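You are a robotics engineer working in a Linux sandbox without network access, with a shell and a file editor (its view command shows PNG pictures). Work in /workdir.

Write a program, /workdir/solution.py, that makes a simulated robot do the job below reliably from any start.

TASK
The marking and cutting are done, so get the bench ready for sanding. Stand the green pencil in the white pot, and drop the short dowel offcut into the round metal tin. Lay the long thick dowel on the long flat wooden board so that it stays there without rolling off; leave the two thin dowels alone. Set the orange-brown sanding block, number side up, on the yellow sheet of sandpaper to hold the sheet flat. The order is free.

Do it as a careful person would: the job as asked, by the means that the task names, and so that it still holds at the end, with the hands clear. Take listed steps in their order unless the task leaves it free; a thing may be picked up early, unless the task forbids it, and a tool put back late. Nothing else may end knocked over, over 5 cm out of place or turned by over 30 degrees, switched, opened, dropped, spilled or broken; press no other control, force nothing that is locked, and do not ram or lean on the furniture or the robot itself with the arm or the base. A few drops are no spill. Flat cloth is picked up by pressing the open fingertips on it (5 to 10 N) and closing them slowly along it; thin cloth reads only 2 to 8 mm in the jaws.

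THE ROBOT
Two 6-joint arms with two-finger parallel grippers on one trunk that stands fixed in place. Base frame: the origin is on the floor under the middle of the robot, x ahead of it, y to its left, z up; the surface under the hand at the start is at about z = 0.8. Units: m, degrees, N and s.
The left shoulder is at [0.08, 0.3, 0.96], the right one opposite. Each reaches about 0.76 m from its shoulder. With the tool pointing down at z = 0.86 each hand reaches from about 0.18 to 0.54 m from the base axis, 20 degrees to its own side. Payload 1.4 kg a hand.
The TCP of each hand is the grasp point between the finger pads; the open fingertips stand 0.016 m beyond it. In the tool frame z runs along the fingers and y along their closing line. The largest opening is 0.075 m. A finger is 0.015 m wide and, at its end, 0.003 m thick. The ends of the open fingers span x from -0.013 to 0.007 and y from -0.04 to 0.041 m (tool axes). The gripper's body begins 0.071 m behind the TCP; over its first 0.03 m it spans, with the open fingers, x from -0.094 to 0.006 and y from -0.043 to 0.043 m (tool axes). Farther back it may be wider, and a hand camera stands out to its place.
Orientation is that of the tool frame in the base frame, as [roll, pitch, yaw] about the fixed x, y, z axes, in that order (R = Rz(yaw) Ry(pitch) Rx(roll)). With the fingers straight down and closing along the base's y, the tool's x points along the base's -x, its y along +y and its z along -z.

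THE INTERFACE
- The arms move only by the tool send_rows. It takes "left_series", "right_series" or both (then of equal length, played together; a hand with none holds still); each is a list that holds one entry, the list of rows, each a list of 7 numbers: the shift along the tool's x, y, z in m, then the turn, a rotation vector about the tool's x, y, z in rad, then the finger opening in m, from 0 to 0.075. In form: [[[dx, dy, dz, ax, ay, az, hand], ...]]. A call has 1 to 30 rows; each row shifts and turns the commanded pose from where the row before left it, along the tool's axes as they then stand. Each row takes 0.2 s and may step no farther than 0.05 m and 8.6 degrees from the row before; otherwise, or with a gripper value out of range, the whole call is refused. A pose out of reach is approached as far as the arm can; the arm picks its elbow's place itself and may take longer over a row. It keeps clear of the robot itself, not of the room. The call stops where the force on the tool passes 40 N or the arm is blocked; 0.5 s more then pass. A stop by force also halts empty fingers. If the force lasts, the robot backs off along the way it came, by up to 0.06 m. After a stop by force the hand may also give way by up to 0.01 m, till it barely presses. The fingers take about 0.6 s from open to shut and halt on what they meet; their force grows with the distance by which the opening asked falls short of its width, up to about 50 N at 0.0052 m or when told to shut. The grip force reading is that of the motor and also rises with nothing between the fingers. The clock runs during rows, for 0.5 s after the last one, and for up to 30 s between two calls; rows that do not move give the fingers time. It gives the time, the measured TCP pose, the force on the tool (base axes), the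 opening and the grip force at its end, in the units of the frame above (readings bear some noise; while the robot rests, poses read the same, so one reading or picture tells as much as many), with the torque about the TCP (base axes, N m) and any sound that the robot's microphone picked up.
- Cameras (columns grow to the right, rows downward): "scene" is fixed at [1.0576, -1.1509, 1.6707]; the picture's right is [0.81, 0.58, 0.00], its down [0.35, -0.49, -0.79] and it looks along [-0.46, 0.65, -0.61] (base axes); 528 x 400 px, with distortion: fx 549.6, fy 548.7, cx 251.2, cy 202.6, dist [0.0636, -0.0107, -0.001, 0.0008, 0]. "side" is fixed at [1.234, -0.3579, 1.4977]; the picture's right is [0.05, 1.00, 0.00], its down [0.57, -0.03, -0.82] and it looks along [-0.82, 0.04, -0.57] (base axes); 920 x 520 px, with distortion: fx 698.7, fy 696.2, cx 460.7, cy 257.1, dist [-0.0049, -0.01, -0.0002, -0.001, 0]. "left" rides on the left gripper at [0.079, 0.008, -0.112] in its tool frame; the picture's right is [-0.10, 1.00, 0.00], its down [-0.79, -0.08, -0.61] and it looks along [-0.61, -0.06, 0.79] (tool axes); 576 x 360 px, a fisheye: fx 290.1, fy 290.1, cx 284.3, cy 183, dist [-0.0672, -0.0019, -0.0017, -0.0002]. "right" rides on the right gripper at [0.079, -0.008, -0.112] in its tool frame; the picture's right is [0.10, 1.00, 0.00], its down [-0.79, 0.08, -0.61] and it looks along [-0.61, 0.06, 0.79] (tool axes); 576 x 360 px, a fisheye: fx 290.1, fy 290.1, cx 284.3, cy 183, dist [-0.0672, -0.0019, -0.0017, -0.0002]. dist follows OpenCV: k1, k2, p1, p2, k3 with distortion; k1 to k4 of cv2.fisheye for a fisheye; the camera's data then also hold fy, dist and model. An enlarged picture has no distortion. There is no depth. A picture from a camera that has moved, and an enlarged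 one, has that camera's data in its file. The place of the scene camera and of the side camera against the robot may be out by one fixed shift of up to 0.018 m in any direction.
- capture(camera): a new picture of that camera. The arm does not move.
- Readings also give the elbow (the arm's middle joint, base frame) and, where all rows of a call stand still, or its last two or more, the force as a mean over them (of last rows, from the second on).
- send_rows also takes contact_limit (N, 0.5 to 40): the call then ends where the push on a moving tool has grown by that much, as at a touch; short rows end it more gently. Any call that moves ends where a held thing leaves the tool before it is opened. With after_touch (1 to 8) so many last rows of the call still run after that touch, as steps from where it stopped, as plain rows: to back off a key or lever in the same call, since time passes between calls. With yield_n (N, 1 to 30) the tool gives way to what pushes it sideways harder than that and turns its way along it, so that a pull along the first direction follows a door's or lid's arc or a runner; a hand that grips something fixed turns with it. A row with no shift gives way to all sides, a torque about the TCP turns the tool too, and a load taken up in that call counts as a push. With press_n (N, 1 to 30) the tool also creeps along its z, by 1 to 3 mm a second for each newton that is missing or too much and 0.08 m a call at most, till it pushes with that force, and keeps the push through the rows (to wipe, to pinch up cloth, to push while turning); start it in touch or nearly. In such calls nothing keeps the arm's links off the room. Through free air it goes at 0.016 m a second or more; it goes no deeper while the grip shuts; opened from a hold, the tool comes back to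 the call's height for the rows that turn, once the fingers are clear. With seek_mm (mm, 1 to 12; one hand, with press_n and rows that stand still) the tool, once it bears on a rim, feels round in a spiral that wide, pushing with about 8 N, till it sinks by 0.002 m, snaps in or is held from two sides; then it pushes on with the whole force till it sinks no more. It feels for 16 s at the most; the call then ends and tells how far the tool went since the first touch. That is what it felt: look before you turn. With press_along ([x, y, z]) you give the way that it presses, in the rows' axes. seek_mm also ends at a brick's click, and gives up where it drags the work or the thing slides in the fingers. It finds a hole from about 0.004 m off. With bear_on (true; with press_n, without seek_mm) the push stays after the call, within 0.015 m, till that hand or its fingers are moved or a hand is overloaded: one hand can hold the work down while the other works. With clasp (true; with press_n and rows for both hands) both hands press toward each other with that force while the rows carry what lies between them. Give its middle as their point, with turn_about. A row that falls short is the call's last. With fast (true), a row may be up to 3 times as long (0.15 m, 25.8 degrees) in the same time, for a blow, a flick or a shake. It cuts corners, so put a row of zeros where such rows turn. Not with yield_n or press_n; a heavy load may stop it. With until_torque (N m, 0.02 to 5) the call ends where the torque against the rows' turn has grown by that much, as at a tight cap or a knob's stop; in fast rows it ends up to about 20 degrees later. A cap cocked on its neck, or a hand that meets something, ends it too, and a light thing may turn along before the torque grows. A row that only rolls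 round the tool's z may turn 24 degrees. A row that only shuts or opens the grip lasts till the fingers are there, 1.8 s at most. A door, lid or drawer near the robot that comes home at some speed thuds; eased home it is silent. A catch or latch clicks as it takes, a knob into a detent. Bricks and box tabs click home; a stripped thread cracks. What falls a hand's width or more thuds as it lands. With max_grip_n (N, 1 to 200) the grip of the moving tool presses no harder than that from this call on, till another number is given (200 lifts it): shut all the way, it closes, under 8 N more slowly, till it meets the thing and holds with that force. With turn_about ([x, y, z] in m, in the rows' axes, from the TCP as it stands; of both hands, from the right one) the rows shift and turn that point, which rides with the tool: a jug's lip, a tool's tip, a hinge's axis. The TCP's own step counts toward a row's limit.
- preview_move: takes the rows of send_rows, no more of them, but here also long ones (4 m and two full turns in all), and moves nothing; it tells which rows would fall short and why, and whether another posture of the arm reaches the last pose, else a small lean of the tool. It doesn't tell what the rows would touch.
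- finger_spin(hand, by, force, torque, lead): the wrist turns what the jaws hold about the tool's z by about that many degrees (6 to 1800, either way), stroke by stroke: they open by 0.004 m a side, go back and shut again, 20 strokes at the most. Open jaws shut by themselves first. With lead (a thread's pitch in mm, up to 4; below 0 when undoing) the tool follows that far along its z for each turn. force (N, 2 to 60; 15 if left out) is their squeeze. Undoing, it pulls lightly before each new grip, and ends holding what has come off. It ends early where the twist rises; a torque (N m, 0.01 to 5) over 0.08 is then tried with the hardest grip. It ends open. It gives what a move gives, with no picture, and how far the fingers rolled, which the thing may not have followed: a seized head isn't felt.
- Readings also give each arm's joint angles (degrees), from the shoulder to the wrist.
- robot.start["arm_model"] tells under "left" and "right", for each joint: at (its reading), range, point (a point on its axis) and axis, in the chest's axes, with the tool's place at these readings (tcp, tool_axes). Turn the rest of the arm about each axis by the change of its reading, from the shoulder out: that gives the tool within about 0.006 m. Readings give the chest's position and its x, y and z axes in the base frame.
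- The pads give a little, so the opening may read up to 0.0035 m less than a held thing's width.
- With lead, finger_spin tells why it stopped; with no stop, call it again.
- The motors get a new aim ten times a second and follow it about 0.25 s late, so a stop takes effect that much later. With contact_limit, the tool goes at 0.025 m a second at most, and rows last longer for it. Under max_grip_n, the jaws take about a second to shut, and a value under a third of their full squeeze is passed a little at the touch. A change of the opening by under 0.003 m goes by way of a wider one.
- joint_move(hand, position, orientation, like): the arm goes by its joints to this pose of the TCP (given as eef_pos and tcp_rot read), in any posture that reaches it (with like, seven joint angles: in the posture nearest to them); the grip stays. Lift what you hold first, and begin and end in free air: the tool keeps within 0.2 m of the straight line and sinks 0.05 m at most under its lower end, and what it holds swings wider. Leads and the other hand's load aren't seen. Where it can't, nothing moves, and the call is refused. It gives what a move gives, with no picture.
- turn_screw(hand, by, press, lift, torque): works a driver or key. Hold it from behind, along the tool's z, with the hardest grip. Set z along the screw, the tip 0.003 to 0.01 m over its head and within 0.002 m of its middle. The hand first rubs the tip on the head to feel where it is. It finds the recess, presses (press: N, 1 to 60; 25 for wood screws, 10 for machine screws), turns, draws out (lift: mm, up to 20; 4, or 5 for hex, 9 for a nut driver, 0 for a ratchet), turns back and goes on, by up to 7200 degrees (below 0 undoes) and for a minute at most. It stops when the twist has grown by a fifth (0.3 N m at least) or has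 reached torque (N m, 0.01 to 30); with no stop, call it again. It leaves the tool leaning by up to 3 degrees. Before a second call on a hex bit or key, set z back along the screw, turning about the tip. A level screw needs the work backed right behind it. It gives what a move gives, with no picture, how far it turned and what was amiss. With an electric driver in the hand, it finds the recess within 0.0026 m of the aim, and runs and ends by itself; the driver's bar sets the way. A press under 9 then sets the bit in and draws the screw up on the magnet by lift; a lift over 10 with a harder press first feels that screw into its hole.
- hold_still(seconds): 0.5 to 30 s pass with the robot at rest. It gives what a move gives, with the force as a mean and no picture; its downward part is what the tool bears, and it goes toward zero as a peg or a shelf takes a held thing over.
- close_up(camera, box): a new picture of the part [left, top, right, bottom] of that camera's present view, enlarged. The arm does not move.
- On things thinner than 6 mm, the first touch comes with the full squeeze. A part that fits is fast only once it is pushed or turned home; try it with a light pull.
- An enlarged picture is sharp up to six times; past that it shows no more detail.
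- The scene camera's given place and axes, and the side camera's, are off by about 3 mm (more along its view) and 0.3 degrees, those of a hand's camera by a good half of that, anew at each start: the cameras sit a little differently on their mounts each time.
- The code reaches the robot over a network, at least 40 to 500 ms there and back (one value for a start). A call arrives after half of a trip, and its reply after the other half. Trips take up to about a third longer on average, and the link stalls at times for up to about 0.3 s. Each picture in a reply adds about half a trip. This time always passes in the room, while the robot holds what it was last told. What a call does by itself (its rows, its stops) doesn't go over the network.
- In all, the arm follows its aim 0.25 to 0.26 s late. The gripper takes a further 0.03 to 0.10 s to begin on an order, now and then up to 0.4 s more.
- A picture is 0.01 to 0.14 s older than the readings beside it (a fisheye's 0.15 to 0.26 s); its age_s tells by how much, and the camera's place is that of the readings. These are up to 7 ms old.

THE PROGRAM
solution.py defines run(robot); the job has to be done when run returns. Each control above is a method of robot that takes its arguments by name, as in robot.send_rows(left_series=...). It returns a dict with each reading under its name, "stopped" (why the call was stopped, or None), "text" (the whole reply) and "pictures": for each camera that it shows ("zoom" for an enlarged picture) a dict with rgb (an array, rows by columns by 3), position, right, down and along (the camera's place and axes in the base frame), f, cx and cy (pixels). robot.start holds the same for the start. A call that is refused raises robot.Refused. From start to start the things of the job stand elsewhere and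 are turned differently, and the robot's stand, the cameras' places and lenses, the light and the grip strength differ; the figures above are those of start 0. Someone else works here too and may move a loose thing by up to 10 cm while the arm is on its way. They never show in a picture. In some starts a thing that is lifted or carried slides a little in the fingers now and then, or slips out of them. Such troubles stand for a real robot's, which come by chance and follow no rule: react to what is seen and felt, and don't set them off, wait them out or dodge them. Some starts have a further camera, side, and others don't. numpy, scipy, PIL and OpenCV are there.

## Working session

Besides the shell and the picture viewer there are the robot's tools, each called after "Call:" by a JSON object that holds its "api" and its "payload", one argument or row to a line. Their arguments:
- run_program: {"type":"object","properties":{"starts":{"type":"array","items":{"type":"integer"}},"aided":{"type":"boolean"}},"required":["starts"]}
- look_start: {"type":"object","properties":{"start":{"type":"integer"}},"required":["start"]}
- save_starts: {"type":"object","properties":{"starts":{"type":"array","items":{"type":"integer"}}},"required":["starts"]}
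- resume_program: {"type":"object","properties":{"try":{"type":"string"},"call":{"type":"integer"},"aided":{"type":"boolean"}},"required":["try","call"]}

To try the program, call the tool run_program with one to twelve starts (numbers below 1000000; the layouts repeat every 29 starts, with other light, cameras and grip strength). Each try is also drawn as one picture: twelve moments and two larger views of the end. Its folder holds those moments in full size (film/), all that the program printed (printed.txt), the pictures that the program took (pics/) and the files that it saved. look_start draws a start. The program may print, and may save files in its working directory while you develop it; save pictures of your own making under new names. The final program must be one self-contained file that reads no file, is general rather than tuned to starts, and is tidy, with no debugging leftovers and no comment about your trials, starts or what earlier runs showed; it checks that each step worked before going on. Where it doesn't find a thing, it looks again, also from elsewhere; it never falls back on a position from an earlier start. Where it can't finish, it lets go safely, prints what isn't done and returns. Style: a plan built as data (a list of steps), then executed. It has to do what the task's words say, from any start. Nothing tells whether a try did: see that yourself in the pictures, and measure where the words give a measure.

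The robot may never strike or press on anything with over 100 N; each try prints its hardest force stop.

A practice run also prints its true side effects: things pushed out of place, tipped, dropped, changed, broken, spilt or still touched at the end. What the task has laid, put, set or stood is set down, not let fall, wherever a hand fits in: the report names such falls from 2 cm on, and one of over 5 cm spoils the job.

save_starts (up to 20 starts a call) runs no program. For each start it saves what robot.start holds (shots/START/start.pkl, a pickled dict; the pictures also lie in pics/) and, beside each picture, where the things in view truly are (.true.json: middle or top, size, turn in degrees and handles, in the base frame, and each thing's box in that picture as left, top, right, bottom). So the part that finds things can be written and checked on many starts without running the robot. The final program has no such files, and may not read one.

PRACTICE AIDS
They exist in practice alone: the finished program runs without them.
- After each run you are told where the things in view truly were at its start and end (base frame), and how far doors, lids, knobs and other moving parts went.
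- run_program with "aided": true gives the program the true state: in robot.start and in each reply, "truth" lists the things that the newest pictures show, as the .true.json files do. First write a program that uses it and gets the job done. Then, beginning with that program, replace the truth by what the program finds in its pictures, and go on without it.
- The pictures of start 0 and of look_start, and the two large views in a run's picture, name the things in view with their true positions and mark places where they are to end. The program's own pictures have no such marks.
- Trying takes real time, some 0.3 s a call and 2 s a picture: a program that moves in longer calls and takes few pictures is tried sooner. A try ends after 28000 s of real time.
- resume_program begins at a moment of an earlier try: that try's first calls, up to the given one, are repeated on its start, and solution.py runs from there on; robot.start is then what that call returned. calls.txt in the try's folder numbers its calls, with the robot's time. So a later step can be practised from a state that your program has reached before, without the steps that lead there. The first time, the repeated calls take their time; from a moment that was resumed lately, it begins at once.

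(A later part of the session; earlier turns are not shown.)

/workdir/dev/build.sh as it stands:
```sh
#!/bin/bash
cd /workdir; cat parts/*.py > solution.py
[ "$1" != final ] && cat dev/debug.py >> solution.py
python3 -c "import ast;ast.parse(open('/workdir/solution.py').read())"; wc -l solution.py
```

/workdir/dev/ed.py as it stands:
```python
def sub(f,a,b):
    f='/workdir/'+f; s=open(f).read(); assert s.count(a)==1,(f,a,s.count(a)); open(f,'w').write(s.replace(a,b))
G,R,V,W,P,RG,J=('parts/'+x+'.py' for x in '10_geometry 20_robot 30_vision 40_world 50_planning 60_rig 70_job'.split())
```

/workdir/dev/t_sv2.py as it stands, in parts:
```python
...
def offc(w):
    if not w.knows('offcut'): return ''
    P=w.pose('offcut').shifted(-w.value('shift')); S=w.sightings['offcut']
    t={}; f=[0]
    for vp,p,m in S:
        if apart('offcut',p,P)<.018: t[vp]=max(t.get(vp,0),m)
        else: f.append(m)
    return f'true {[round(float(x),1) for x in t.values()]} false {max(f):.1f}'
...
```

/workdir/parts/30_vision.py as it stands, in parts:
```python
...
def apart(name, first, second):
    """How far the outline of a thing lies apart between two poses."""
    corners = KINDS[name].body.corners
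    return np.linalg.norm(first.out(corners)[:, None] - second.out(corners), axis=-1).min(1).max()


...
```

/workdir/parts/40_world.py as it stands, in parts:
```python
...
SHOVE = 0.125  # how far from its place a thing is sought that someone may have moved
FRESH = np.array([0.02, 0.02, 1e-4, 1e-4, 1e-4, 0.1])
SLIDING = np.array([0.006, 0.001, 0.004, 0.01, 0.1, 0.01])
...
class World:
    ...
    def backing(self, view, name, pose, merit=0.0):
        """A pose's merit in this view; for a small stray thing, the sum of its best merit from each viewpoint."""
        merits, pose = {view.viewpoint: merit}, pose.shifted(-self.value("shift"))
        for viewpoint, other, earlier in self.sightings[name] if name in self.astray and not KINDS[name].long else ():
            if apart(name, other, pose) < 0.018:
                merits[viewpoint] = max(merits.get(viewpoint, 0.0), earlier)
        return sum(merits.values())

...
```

Call:
{"api": "run_program", "payload": {
  "starts": [386,379,357],
  "aided": true
}}

```text
start 386: the program ran to its end; ended at 404 s after 195 calls; force stops 0; side effects: none; picture: runs/049_start386/film.png
truly, at the start (base frame, m): pencil middle [0.457, -0.264, 0.804], turned 76.0 degrees; pen pot middle [0.528, -0.622, 0.85], turned 133.0 degrees; dowel end middle [0.636, -0.506, 0.815], turned -145.0 degrees; scrap tin middle [0.586, -0.388, 0.835], turned -111.0 degrees; thick four-spot dowel middle [0.4, -0.33, 0.816], turned 90.0 degrees; backer board top top [0.281, -0.332, 0.838], turned 93.0 degrees; coarse sanding block middle [0.532, 0.08, 0.816], turned 26.0 degrees; sandpaper sheet middle [0.52, -0.11, 0.8], its own corners [[0.599, -0.154, 0.8], [0.579, -0.041, 0.8], [0.441, -0.065, 0.8], [0.461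, -0.179, 0.8]], 100% lying open; tape measure middle [0.29, 0.32, 0.833], turned 110.0 degrees; backer board middle [0.281, -0.332, 0.819], turned 93.0 degrees; sander switch middle [0.401, 0.507, 0.887], slid to 0.0 (shut 0.0, open 0.016); palm sander middle [0.365, 0.524, 0.867], turned 164.0 degrees; fine sanding block middle [0.65, 0.33, 0.816], turned 82.0 degrees; thin dowel middle [0.697, -0.24, 0.808], turned 90.0 degrees; thin dowel middle [0.736, -0.27, 0.808], turned 90.0 degrees
truly, at the end (base frame, m): pencil middle [0.541, -0.636, 0.883], turned -42.0 degrees; pen pot middle [0.528, -0.622, 0.85], turned 133.0 degrees; scrap tin middle [0.586, -0.388, 0.835], turned -111.0 degrees; thick four-spot dowel middle [0.283, -0.332, 0.854], turned 93.0 degrees; backer board top top [0.281, -0.332, 0.838], turned 93.0 degrees; coarse sanding block middle [0.52, -0.11, 0.816], turned 9.0 degrees; sandpaper sheet middle [0.52, -0.11, 0.8], its own corners [[0.599, -0.155, 0.8], [0.58, -0.042, 0.8], [0.442, -0.065, 0.801], [0.461, -0.179, 0.8]], 100% lying open; tape measure middle [0.29, 0.32, 0.833], turned 110.0 degrees; backer board middle [0.281, -0.332, 0.819], turned 93.0 degrees; sander switch middle [0.401, 0.507, 0.887], slid to 0.0 (shut 0.0, open 0.016); palm sander middle [0.365, 0.524, 0.867], turned 164.0 degrees; fine sanding block middle [0.65, 0.33, 0.816], turned 82.0 degrees
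truly, parts that move: sander switch slides from 0 (shut) to 16 (open) mm: 0 at the start, 0 to 0 on the way, 0 at the end; drill direction switch slides from -6 (shut) to 6 (open) mm: 6 at the start, 6 to 6 on the way, 6 at the end; spare bar clamp release lever turns from 0 (shut) to 22 (open) degrees: -0 at the start, -0 to -0 on the way, -0 at the end; drill speed switch slides from 0 (shut) to 14 (open) mm: 0 at the start, 0 to 0 on the way, 0 at the end; drill trigger slides from 0 (shut) to 10 (open) mm: -0 at the start, -0 to -0 on the way, -0 at the end
The bench is ready for sanding.

start 379: the program ran to its end; ended at 470 s after 248 calls; force stops 0; side effects: none; picture: runs/049_start379/film.png
truly, at the start (base frame, m): pencil middle [0.53, -0.292, 0.804], turned -91.0 degrees; pen pot middle [0.607, -0.566, 0.85], turned -43.0 degrees; dowel end middle [0.622, -0.398, 0.815], turned 8.0 degrees; scrap tin middle [0.652, -0.274, 0.835], turned 149.0 degrees; thick four-spot dowel middle [0.45, -0.28, 0.816], turned 90.0 degrees; backer board top top [0.331, -0.282, 0.838], turned 93.0 degrees; coarse sanding block middle [0.645, 0.124, 0.816], turned -69.0 degrees; sandpaper sheet middle [0.57, -0.06, 0.8], its own corners [[0.649, -0.104, 0.8], [0.629, 0.009, 0.8], [0.491, -0.015, 0.8], [0.511, -0.129, 0.8]], 100% lying open; tape measure middle [0.34, 0.37, 0.833], turned 110.0 degrees; sander switch middle [0.451, 0.557, 0.887], slid to 0.0 (shut 0.0, open 0.016); cordless drill middle [0.399, -0.808, 0.936], turned -62.0 degrees; battery pack middle [0.398, -0.806, 0.823], turned -62.0 degrees; drill direction switch middle [0.401, -0.8, 0.962], slid to 0.006 (shut -0.006, open 0.006); palm sander middle [0.415, 0.574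, 0.867], turned 164.0 degrees; drill trigger middle [0.406, -0.822, 0.95], slid to -0.0 (shut 0.0, open 0.01); fine sanding block middle [0.7, 0.38, 0.816], turned 82.0 degrees
truly, at the end (base frame, m): pencil middle [0.606, -0.584, 0.883], turned 93.0 degrees; pen pot middle [0.607, -0.566, 0.85], turned -43.0 degrees; dowel end middle [0.674, -0.288, 0.82], turned 67.0 degrees; scrap tin middle [0.652, -0.274, 0.835], turned 149.0 degrees; thick four-spot dowel middle [0.33, -0.283, 0.854], turned 93.0 degrees; backer board top top [0.331, -0.282, 0.838], turned 93.0 degrees; coarse sanding block middle [0.564, -0.057, 0.816], turned 9.0 degrees; sandpaper sheet middle [0.569, -0.057, 0.8], its own corners [[0.647, -0.103, 0.8], [0.629, 0.011, 0.8], [0.49, -0.012, 0.801], [0.509, -0.125, 0.8]], 100% lying open; tape measure middle [0.34, 0.37, 0.833], turned 110.0 degrees; backer board middle [0.331, -0.282, 0.819], turned 93.0 degrees; sander switch middle [0.451, 0.557, 0.887], slid to 0.0 (shut 0.0, open 0.016); palm sander middle [0.415, 0.574, 0.867], turned 164.0 degrees; battery pack middle [0.339, 0.618, 0.885], turned 162.0 degrees
truly, parts that move: sander switch slides from 0 (shut) to 16 (open) mm: 0 at the start, 0 to 0 on the way, 0 at the end; drill direction switch slides from -6 (shut) to 6 (open) mm: 6 at the start, 6 to 6 on the way, 6 at the end; drill trigger slides from 0 (shut) to 10 (open) mm: -0 at the start, -0 to -0 on the way, -0 at the end; drill speed switch slides from 0 (shut) to 14 (open) mm: 0 at the start, 0 to 0 on the way, 0 at the end; spare bar clamp release lever turns from 0 (shut) to 22 (open) degrees: -0 at the start, -0 to -0 on the way, -0 at the end; spare bar clamp trigger turns from 0 (shut) to 24 (open) degrees: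 -0 at the start, -0 to -0 on the way, -0 at the end
#35 STOPPED stopped in row 6 (right hand): the held thing left the tool; the commanded pose is now the measured one
While trying to lay the thick dowel on the board: the dowel slipped out of the fingers
#41 JUMP scene dowel 14 
43 check dowel_lies_on_board False in 4 calls
#157 JUMP scene block 47 
159 check block_lies_on_sheet False in 4 calls
The bench is ready for sanding.

start 357: the program ran to its end; ended at 340 s after 177 calls; force stops 0; side effects: none; picture: runs/049_start357/film.png
truly, at the start (base frame, m): pencil middle [0.457, -0.264, 0.804], turned 76.0 degrees; pen pot middle [0.528, -0.622, 0.85], turned 133.0 degrees; dowel end middle [0.636, -0.506, 0.815], turned -145.0 degrees; scrap tin middle [0.586, -0.388, 0.835], turned -111.0 degrees; thick four-spot dowel middle [0.4, -0.33, 0.816], turned 90.0 degrees; backer board top top [0.281, -0.332, 0.838], turned 93.0 degrees; coarse sanding block middle [0.532, 0.08, 0.816], turned 26.0 degrees; sandpaper sheet middle [0.52, -0.11, 0.8], its own corners [[0.599, -0.154, 0.8], [0.579, -0.041, 0.8], [0.441, -0.065, 0.8], [0.461, -0.179, 0.8]], 100% lying open; tape measure middle [0.29, 0.32, 0.833], turned 110.0 degrees; backer board middle [0.281, -0.332, 0.819], turned 93.0 degrees; sander switch middle [0.401, 0.507, 0.887], slid to 0.0 (shut 0.0, open 0.016); palm sander middle [0.365, 0.524, 0.867], turned 164.0 degrees; fine sanding block middle [0.65, 0.33, 0.816], turned 82.0 degrees; battery pack middle [0.289, 0.568, 0.885], turned 162.0 degrees; thin dowel middle [0.697, -0.24, 0.808], turned 90.0 degrees; thin dowel middle [0.736, -0.27, 0.808], turned 90.0 degrees
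truly, at the end (base frame, m): pencil middle [0.523, -0.605, 0.882], turned -69.0 degrees; pen pot middle [0.528, -0.622, 0.85], turned 133.0 degrees; dowel end middle [0.569, -0.368, 0.819], turned -161.0 degrees; scrap tin middle [0.586, -0.388, 0.835], turned -111.0 degrees; thick four-spot dowel middle [0.282, -0.332, 0.854], turned 93.0 degrees; backer board top top [0.281, -0.332, 0.838], turned 93.0 degrees; coarse sanding block middle [0.519, -0.11, 0.816], turned 9.0 degrees; sandpaper sheet middle [0.52, -0.11, 0.8], its own corners [[0.599, -0.154, 0.8], [0.579, -0.041, 0.8], [0.441, -0.065, 0.801], [0.461, -0.179, 0.8]], 100% lying open; tape measure middle [0.29, 0.32, 0.833], turned 110.0 degrees; backer board middle [0.281, -0.332, 0.819], turned 93.0 degrees; sander switch middle [0.401, 0.507, 0.887], slid to 0.0 (shut 0.0, open 0.016); palm sander middle [0.365, 0.524, 0.867], turned 164.0 degrees; battery pack middle [0.289, 0.568, 0.885], turned 162.0 degrees; fine sanding block middle [0.65, 0.33, 0.816], turned 82.0 degrees
truly, parts that move: sander switch slides from 0 (shut) to 16 (open) mm: 0 at the start, 0 to 0 on the way, 0 at the end; drill direction switch slides from -6 (shut) to 6 (open) mm: 6 at the start, 6 to 6 on the way, 6 at the end; spare bar clamp release lever turns from 0 (shut) to 22 (open) degrees: -0 at the start, -0 to -0 on the way, -0 at the end; drill speed switch slides from 0 (shut) to 14 (open) mm: 0 at the start, 0 to 0 on the way, 0 at the end; drill trigger slides from 0 (shut) to 10 (open) mm: -0 at the start, -0 to -0 on the way, -0 at the end
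#173 JUMP scene block 22 
The bench is ready for sanding.
```

```bash
cd /workdir && cat dev/n1.txt; sed -n '/^#140 /,/^#165 /p' runs/049_start379/trace.txt | cut -c1-200; echo; sed -n '/^#160 /,$p' runs/049_start357/trace.txt | cut -c1-200; echo; sed -n '/^#5[0-9] /,/^#100 /p' runs/049_start386/trace.txt | cut -c1-200 | head -70
```

```text
65 6 20s ok  astray []  true [2.0] false 1.8
92 6 20s ok  astray []  true [1.9, 1.5] false 1.3
103 6 29s ok  astray []  true [2.0, 1.6] false 1.0
122 6 27s ok  astray ['offcut']  true [2.0] false 1.3
203 6 26s ok  astray []  true [1.8, 2.0] false 1.1
206 6 23s ok  astray []  true [1.9, 1.9] false 0.9
209 6 22s ok  astray []  true [1.8, 1.2] false 0.0
212 6 22s ok  astray []  true [1.9, 1.9] false 1.1
215 6 25s ok  astray []  true [2.0, 1.2] false 1.1
218 6 23s ok  astray []  true [1.0, 1.9] false 1.7
221 6 20s ok  astray []  true [1.9, 1.8] false 0.0
224 6 21s ok  astray []  true [1.8, 1.5] false 1.2
227 6 23s ok  astray []  true [2.0, 2.0] false 2.0
230 6 21s ok  astray []  true [2.0, 2.0] false 0.0
233 6 24s ok  astray ['offcut', 'pot']  true [1.9] false 1.8
236 6 23s ok  astray []  true [1.9, 1.3] false 1.1
239 6 20s ok  astray []  true [1.9, 1.8] false 1.1
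242 6 25s ok  astray ['offcut']  true [2.0] false 1.6
245 6 21s ok  astray []  true [2.0, 2.0] false 1.1
248 6 23s ok  astray []  true [1.9, 1.6] false 1.1
251 6 20s ok  astray []  true [1.9, 2.0] false 0.0
254 6 24s ok  astray []  true [1.8, 1.8] false 0.0
281 6 19s ok  astray []  true [2.0, 2.0] false 0.0
321 6 23s off [ 0.6 11.3] pen 2 pot 4 off 425!!! tin 0 dow 0 boa 1 blo 1 she 1   le:offcut:426 astray ['offcut']  true [1.3] false 2.0
324 6 23s ok  le:offcut:479 ri:offcut:479 astray []  true [1.3, 1.9] false 1.9
327 6 23s ok  astray []  true [1.9, 2.0] false 1.4
330 6 22s ok  astray []  true [1.8, 1.0] false 1.4
333 6 21s ok  astray []  true [1.8, 1.9] false 1.1
336 6 23s ok  astray []  true [2.0, 1.2] false 0.0
339 6 24s ok  astray ['offcut']  true [1.0, 0.9] false 2.0
342 6 22s ok  astray ['pot']  true [1.9, 1.8] false 1.9
345 6 20s ok  astray []  true [2.0, 2.0] false 0.0
348 6 21s ok  astray []  true [1.8, 2.0] false 1.2
351 6 21s ok  astray []  true [1.8, 1.9] false 1.1
354 6 21s ok  astray []  true [2.0, 1.3] false 1.0
357 6 25s ok  astray ['offcut']  true [1.9] false 1.9
360 6 24s ok  astray []  true [2.0, 1.2] false 1.4
363 6 22s ok  astray []  true [1.8, 0.9] false 1.3
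366 6 20s ok  astray []  true [1.9, 1.8] false 1.9
#140 travel left to [567.9 -55.2 862.9] err [-4.9 -0.3 -8.2]
#141 t279 left 1.9s --4--899-8- moved [] | block in hand [-2.3 -0.6  4.5] ax -48 w 63.1 
#142 t279 left 1.9s --5--899-7- moved [] pencil[-0.5 -5.  -0. ] | block in hand [-2.6 -0.5  4.8] ax -48 w 63.1 
#143 t279 scene 1.0s 999899899-- moved [] | block in hand [-2.5 -0.5  4.7] ax -48 w 63.1 
#144 t279 side 1.1s 989879899-- moved [] | block in hand [-2.3 -0.3  4.5] ax -48 w 63.1 
#145 settle x1 to [568.  -55.2 853.4] err [-0.5  0.7  0.4] first [-0.5  0.7  0.4] lead [5.6 0.8 2.8] F [-5.4  5.3 -0.2]
#146 settle x1 to [568.  -55.2 834.5] err [ 1.3 -1.4  1.7] first [ 1.3 -1.4  1.7] lead [ 3.5  2.4 -0.7] F [-0.1 -0.2  1.3]
#147 t288 left 1.8s --2--398-6- moved [] pencil[-0.6 -5.3 -0. ] | block in hand [-2.2 -0.1  4.8] ax -48 w 63.1 {'tin', 'thin dowel'}
#149 lower x2 err [ 1.3 -2.2 -2.8]
#150 jaws 0 -> 63.5 grip 11.1 moved [-0.3  0.5  0. ]
#151 jaws 70 -> 70.3 grip 0.1 moved [ 0.2 -0.2  0.4]
#152 jaws 80 -> 74.9 grip 0.0 moved [0. 0. 0.]
#154 t302 left 1.7s --60-83988- moved [] block[-45.1  -9.8   0. ] {'block', 'other thin dowel'}
#155 travel left to [ 316.1  305.5 1062.1] err [3.  1.5 1.4]
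#156 find ['block', 'sheet']
#157 JUMP scene block 47 
#157 t311 scene 1.5s 999899999-- moved ['block'] 
#158 find ['block', 'sheet']
#159 t314 scene 1.4s 999899999-- moved [] 
159 check block_lies_on_sheet False in 4 calls
#159 find ['block', 'sheet']
#160 t314 scene 1.4s 999899899-- moved [] 
#161 t314 scene 1.3s 999899999-- moved [] 
#162 t314 side 1.5s 989879999-- moved [] 
#163 jaws 75 -> 74.9 grip 0.0 moved [-0.4  0.4  0.8]
#164 travel right to [582.3 -53.3 935. ] err [-1.3  0.3  1.7]
#165 t326 right 1.0s --94-959-9- moved [] 

#160 jaws 14 -> 14.1 grip 0.1 moved [-0.  0. -0.]
#161 jaws 24 -> 24.3 grip 0.0 moved [ 0.1 -0.   0. ]
#163 t314 right 0.6s ----------- moved [] 
#164 travel right to [ 325.7 -295.2 1058.1] err [ 1.3  0.7 -0.9]
#165 t321 scene 0.8s 98995979--- moved [] 
#165 patch pot 144
#165 check pencil_is_in_pot True in 1 calls
#166 find ['dowel', 'board']
#167 t324 scene 1.9s 98996979--- moved [] 
#168 find ['dowel', 'board']
#169 t328 scene 2.0s 98995979--- moved [] 
#169 check dowel_lies_on_board True in 4 calls
#170 t328 scene 0.8s 98995989--- moved [] 
#170 patch tin 0
#171 t328 side 0.9s 99999999--- moved [] 
#171 patch tin 148
#171 check offcut_is_in_tin True in 2 calls
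#172 find ['block', 'sheet']
#173 JUMP scene block 22 
#173 t334 scene 1.2s 98996989--- moved ['block'] block[-17.2   4.6   0. ] 
#174 find ['block', 'sheet']
#175 t338 scene 1.3s 98995989--- moved [] block[-16.9   4.6   0. ] 
#176 t338 scene 1.2s 98995989--- moved [] block[-16.8   4.6   0. ] 
#176 patch block 216
#176 check block_lies_on_sheet True in 5 calls
#177 t338 scene 0.8s 98995989--- moved [] block[-16.9   4.7   0. ] 
#177 patch pot 144
#177 check pencil_is_in_pot True in 1 calls
The bench is ready for sanding.

#50 travel right to [ 319.9 -292.5 1058.5] err [ 0.   0.9 -2.1]
#51 find ['dowel', 'board']
#52 t127 scene 2.1s 999448-99-9 moved [] pencil[ 0.4  6.1 -0. ] 
#53 find ['dowel', 'board']
#54 t132 scene 2.1s 899448-99-9 moved [] pencil[ 0.3  6.2 -0. ] 
#54 check dowel_lies_on_board True in 4 calls
#54 find ['offcut', 'tin']
#55 t132 scene 1.4s 899548-99-9 moved [] pencil[ 0.3  6.2 -0. ] 
#56 jaws 45 -> 44.8 grip 0.1 moved [0.1 0.1 0.2]
#57 travel right to [ 622.1 -501.4  935. ] err [-1.4  1.   0.5]
#58 t142 right 1.1s --9799----9 moved [] pencil[ 0.1  6.2 -0. ] 
#59 settle x1 to [ 622.9 -501.6  884.1] err [ 0.8 -0.6  1.5] first [ 0.8 -0.6  1.5] lead [ 0.5 -1.9 -6.6] F [-7.5  2.8 -1.5]
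#60 t146 right 1.1s --8389----9 moved [] pencil[ 0.1  6.2 -0. ] {'other thin dowel'}
#61 settle x1 to [ 630.6 -501.3  862.1] err [-0.3  0.1  0.3] first [-0.3  0.1  0.3] lead [ 1.3  0.7 -7.1] F [-4.5  1.6 -0.2]
#62 t149 right 2.0s --4269----9 moved [] pencil[ 0.1  6.1 -0. ] {'other thin dowel', 'thin dowel'}
#63 settle x1 to [ 633.9 -501.1  849.5] err [-0.8 -0.2 -0.2] first [-0.8 -0.2 -0.2] lead [ 0.4  1.7 -9.4] F [-0.7 -0.8  2.2]
#64 settle x1 to [ 637.9 -501.1  833.7] err [-1.4  0.6 -2.5] first [-1.4  0.6 -2.5] lead [ 3.1  0.6 -4.5] F [-8.3  2.7  0.2]
#66 settle x2 to [ 641.1 -501.2  821.1] err [-0.2 -0.  -1.4] first [ 2.9 -1.4  2.3] lead [-0.1  2.3 -5.8] F [-5.9  3.2 -0.5]
#67 jaws 0 -> 29.7 grip 60.1 moved [0.4 0.  0.3]
#70 t162 right 1.5s --5249----4 moved [] pencil[ 0.1  6.1 -0. ] | offcut in hand [ 0.1 -0.   6.1] ax 35 w 29.7 {'other thin dowel'}
#71 travel right to [ 629.1 -500.6  935. ] err [-2.4  0.  -5.1]
#72 travel right to [ 587.7 -373.6  920.3] err [-0.5  0.8 -1.6]
#73 t171 right 0.8s 999989----8 moved [] pencil[-0.2  6.1 -0. ] | offcut in hand [-1.  -0.9  6.9] ax 35 w 29.7 
#74 t171 scene 1.2s 999448999-- moved [] pencil[-0.1  6.2 -0. ] | offcut in hand [-1.  -0.9  6.9] ax 35 w 29.7 
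#75 settle x1 to [ 588.1 -369.7  919.2] err [-0.2 -0.2  0.5] first [-0.2 -0.2  0.5] lead [1.4 0.6 6. ] F [ 3.  -0.3  0.3]
#76 settle x1 to [ 590.7 -374.2  884.3] err [-0.2  0.2  1.3] first [-0.2  0.2  1.3] lead [-0.4 -2.3 -6.2] F [-0.3  0.2  1.5]
#77 t176 right 0.7s 889879----- moved [] pencil[-0.1  6.2 -0. ] | offcut in hand [-1.  -0.9  6.9] ax 35 w 29.7 
#79 lower x2 err [1.2 0.8 0.1]
#80 jaws 0 -> 30.2 grip 9.7 moved [-0.   0.2 -0. ]
#81 jaws 37 -> 37.3 grip 0.1 moved [-0.1  0.1 -0.1]
#82 jaws 47 -> 47.3 grip 0.1 moved [0. 0. 0.]
#84 t189 right 0.5s 999999----- moved [] pencil[-0.2  6.1 -0. ] 
#85 travel right to [ 320.8 -291.3 1058.4] err [-0.  -0.2  0.6]
#86 t194 scene 0.8s 999448-99-- moved [] pencil[-0.1  6.2 -0. ] 
#86 patch tin 0
#87 t194 side 1.1s 899999999-- moved [] pencil[ 0.5  5.8 -0. ] 
#87 patch tin 0
#88 t194 scene 0.8s 899448-99-- moved [] pencil[ 0.4  5.8 -0. ] 
#88 patch tin 0
#89 t194 side 1.1s 899999999-- moved [] pencil[ 0.7  5.7 -0. ] 
#89 patch tin 0
#90 travel right to [ 580.5 -401.7  925.1] err [-1.1 -0.7 -0. ]
#91 t206 right 0.6s 9998-9--9-- moved [] pencil[ 0.9  5.8 -0. ] 
#91 patch tin 588
#91 check offcut_is_in_tin True in 6 calls
#91 find ['block', 'sheet']
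#92 t206 scene 1.1s 999549999-- moved [] pencil[ 0.8  5.9 -0. ] 
#93 jaws 75 -> 75.1 grip 0.0 moved [ 0.1 -0.3 -1.1]
#95 travel right to [503.8  69.6 935. ] err [-0.8  0.2 -3.3]
#96 t219 right 0.8s --94--69--- moved [] pencil[ 0.8  5.6 -0. ] 
#98 settle x2 to [503.9  70.1 886.8] err [ 0.3 -0.1 -0.8] first [-0.3  0.1  4.5] lead [ 0.4  0.9 -4.9] F [0.1 0.  1. ]
#99 t224 right 1.9s --80--69--- moved [] pencil[ 0.8  5.7 -0. ] 
#100 settle x1 to [508.3  72.1 863.9] err [-0.4  0.2  2.4] first [-0.4  0.2  2.4] lead [ 0.3 -0.5 -9.5] F [0.7 0.  1.2]
```

View /workdir/runs/049_start386/film.png

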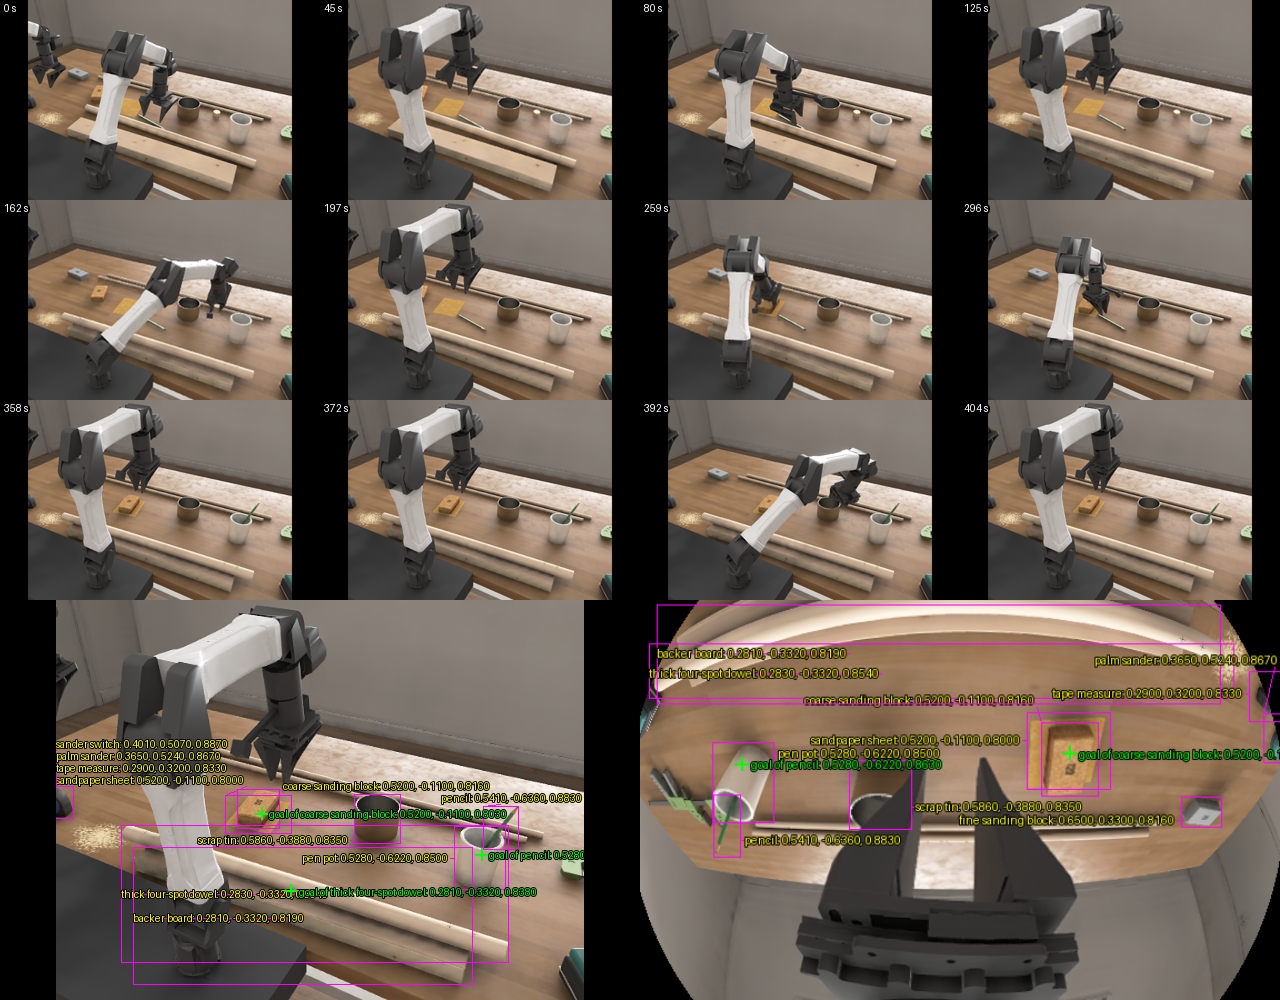

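```bash
cd /workdir/dev && tail -n 12 n1.txt; pkill -f t_sv2; cat > e.py <<'EOF'
from ed import *
sub(W,'''            if apart(name, other, pose) < 0.018:
''','''            if apart(name, other, pose) < SAME_PLACE:
''')
sub(W,'''FRESH = np''','''SAME_PLACE = 0.04  # how far apart two cameras may put a thing before their errors are known
FRESH = np''')
EOF
python3 e.py; sed -i "s/apart('offcut',p,P)<.018/apart('offcut',p,P)<.04/" t_sv2.py
export OMP_NUM_THREADS=1 OPENBLAS_NUM_THREADS=1; (timeout 500 python3 t_sv2.py 0 2 321 324 339 233 357 122 242 386 379 342 noside > a.txt 2>&1 &  timeout 500 python3 t_sv2.py 1 2 321 324 339 233 357 122 242 386 379 342 noside > b.txt 2>&1; wait); cat a.txt b.txt
```

```text
339 6 24s ok  astray ['offcut']  true [1.0, 0.9] false 2.0
342 6 22s ok  astray ['pot']  true [1.9, 1.8] false 1.9
345 6 20s ok  astray []  true [2.0, 2.0] false 0.0
348 6 21s ok  astray []  true [1.8, 2.0] false 1.2
351 6 21s ok  astray []  true [1.8, 1.9] false 1.1
354 6 21s ok  astray []  true [2.0, 1.3] false 1.0
357 6 25s ok  astray ['offcut']  true [1.9] false 1.9
360 6 24s ok  astray []  true [2.0, 1.2] false 1.4
363 6 22s ok  astray []  true [1.8, 0.9] false 1.3
366 6 20s ok  astray []  true [1.9, 1.8] false 1.9
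369 6 20s ok  astray []  true [1.9, 1.4] false 1.1
372 6 22s ok  astray []  true [1.8, 2.0] false 0.9
321 6 21s ok  astray []  true [2.0, 1.1] false 1.5
339 6 21s ok  astray []  true [2.0, 1.0] false 1.0
357 6 23s ok  astray []  true [1.9, 1.9] false 1.2
242 6 21s ok  astray []  true [1.6, 2.0] false 0.0
379 6 20s ok  astray []  true [2.0, 1.0] false 1.1
324 6 21s ok  astray []  true [1.9, 1.3] false 1.2
233 6 22s ok  astray []  true [1.8, 1.9] false 1.1
122 6 21s ok  astray ['offcut']  true [2.0] false 1.3
386 6 23s ok  astray []  true [2.0, 2.0] false 1.3
342 6 19s ok  astray []  true [1.9, 1.8] false 1.5
```

```bash
cd /workdir && dev/build.sh final && cp solution.py dev/final_d.py && awk 'length>120{print FILENAME": "FNR": "length}' solution.py; diff dev/final_c.py solution.py
```

```text
1877 solution.py
239c239,240
<     It may be sought as a narrower colour class, so that parts of other things do not pass for it."""
---
>     It may be sought as a narrower colour class, so that parts of other things do not pass for it. Backlit is the
>     part that alone shows when it stands against the light."""
242c243
<                  sought_as=None):
---
>                  sought_as=None, backlit=None):
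243a245
>         self.guises = [self] if backlit is None else [self, Kind(corners, tone, shown=backlit)]
256a259,262
>     def guises_in(self, pose):
>         """The ways that it may look in this pose."""
>         return self.guises if pose.R[2, 2] > 0.9 else [self]
> 
269c275,276
<     "offcut": Kind(can(0.03, 0.0155), "pale", opening=0.045, topples=True, sought_as="warm pale"),
---
>     "offcut": Kind(can(0.03, 0.0155), "pale", opening=0.045, topples=True, sought_as="warm pale",
>                    backlit=can(0.002, 0.0155) + UP * 0.014),
328a336
>         self.viewpoint = tuple(np.round(self.told.p / 0.05))
518a527
> SAME_PLACE = 0.04  # how far apart two cameras may put a thing before their errors are known
536c545
<         self.sightings = {name: [] for name in KINDS}  # for each picture, (pose, merit) of what looked like it
---
>         self.sightings = {name: [] for name in KINDS}  # (viewpoint, pose, merit) of whatever looked like it
666,667c675,678
<         return Outline(view, KINDS[name], self.pose(name), view.robot_parts + list(placed.values()),
<                        [placed[n] for n in alike])
---
>         pose, in_front = self.pose(name), view.robot_parts + list(placed.values())
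>         outlines = [Outline(view, guise, pose, in_front, [placed[n] for n in alike])
>                     for guise in KINDS[name].guises_in(pose)]
>         return outlines[0] if len(outlines) == 1 else max(outlines, key=lambda o: o.support() * (o.share > 0.2))
756c767
<         outline = self.outline(view, name)
---
>         outline, pose = self.outline(view, name), self.pose(name)
758c769,770
<         colour = match_scores(view, KINDS[name], tone_map, self.pose(name), np.zeros((1, 3)))[0]
---
>         colour = max(match_scores(view, guise, tone_map, pose, np.zeros((1, 3)))[0]
>                      for guise in KINDS[name].guises_in(pose))
770c782
<             found = search(view, kind, tone_map, *(NEAR_AREA if name in TIMBER else WORK_AREA), kind.rest)
---
>             area = NEAR_AREA if name in TIMBER else WORK_AREA
772,775c784,787
<             middle = self.pose(name).p[:2]
<             found = search(view, kind, tone_map, middle - SHOVE, middle + SHOVE, kind.rest)
<             found = [(score, pose) for score, pose in found
<                      if kind.long or np.linalg.norm(pose.p[:2] - middle) < SHOVE]
---
>             area = self.pose(name).p[:2] + [[-SHOVE], [SHOVE]]
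>         found = [entry for guise in kind.guises for entry in search(view, guise, tone_map, *area, kind.rest)]
>         if not (name in self.astray or kind.long):
>             found = [(score, pose) for score, pose in found if np.linalg.norm((pose.p - self.pose(name).p)[:2]) < SHOVE]
791,797c803,809
<     def backing(self, name, pose):
<         """How much earlier pictures speak for a small stray thing being in this pose."""
<         if name not in self.astray or KINDS[name].long:
<             return 0.0
<         pose = pose.shifted(-self.value("shift"))
<         return sum(max((merit for other, merit in sighted if apart(name, other, pose) < 0.018), default=0.0)
<                    for sighted in self.sightings[name])
---
>     def backing(self, view, name, pose, merit=0.0):
>         """A pose's merit in this view; for a small stray thing, the sum of its best merit from each viewpoint."""
>         merits, pose = {view.viewpoint: merit}, pose.shifted(-self.value("shift"))
>         for viewpoint, other, earlier in self.sightings[name] if name in self.astray and not KINDS[name].long else ():
>             if apart(name, other, pose) < SAME_PLACE:
>                 merits[viewpoint] = max(merits.get(viewpoint, 0.0), earlier)
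>         return sum(merits.values())
813c825
<             starts, to_beat = [old], merit + self.backing(name, old) + margin
---
>             starts, to_beat = [old], self.backing(view, name, old, merit) + margin
828c840,841
<             if fits and not (holder or name in self.astray or vacated(view, kind, tone_map, old, pose)):
---
>             if fits and not (holder or name in self.astray
>                              or all(vacated(view, guise, tone_map, old, pose) for guise in kind.guises_in(old))):
831,832c844,845
<                 sighted.append((pose.shifted(-self.value("shift")), merit))
<                 merit += self.backing(name, pose) - (8 * apart(name, old, pose) if holder else 0)
---
>                 sighted.append((view.viewpoint, pose.shifted(-self.value("shift")), merit))
>                 merit = self.backing(view, name, pose, merit) - (8 * apart(name, old, pose) if holder else 0)
838c851
<         self.sightings[name].append(sighted)
---
>         self.sightings[name] += sighted
886c899
<         self.astray -= {name for name in view.seen if KINDS[name].long or self.backing(name, self.pose(name)) > 2}
---
>         self.astray -= {name for name in view.seen if KINDS[name].long or self.backing(view, name, self.pose(name)) > 2}
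1503a1517,1523
> def confirm(rig, *names):
>     """Look from other places at things that only one viewpoint has shown so far."""
>     cameras = viewpoints(rig, rig.world.astray.intersection(names))
>     while (unsure := [name for name in names if name in rig.world.astray]) and (camera := next(cameras, None)):
>         rig.look(camera, unsure)
> 
> 
1641a1662
>     confirm(rig, name, step.target)
```

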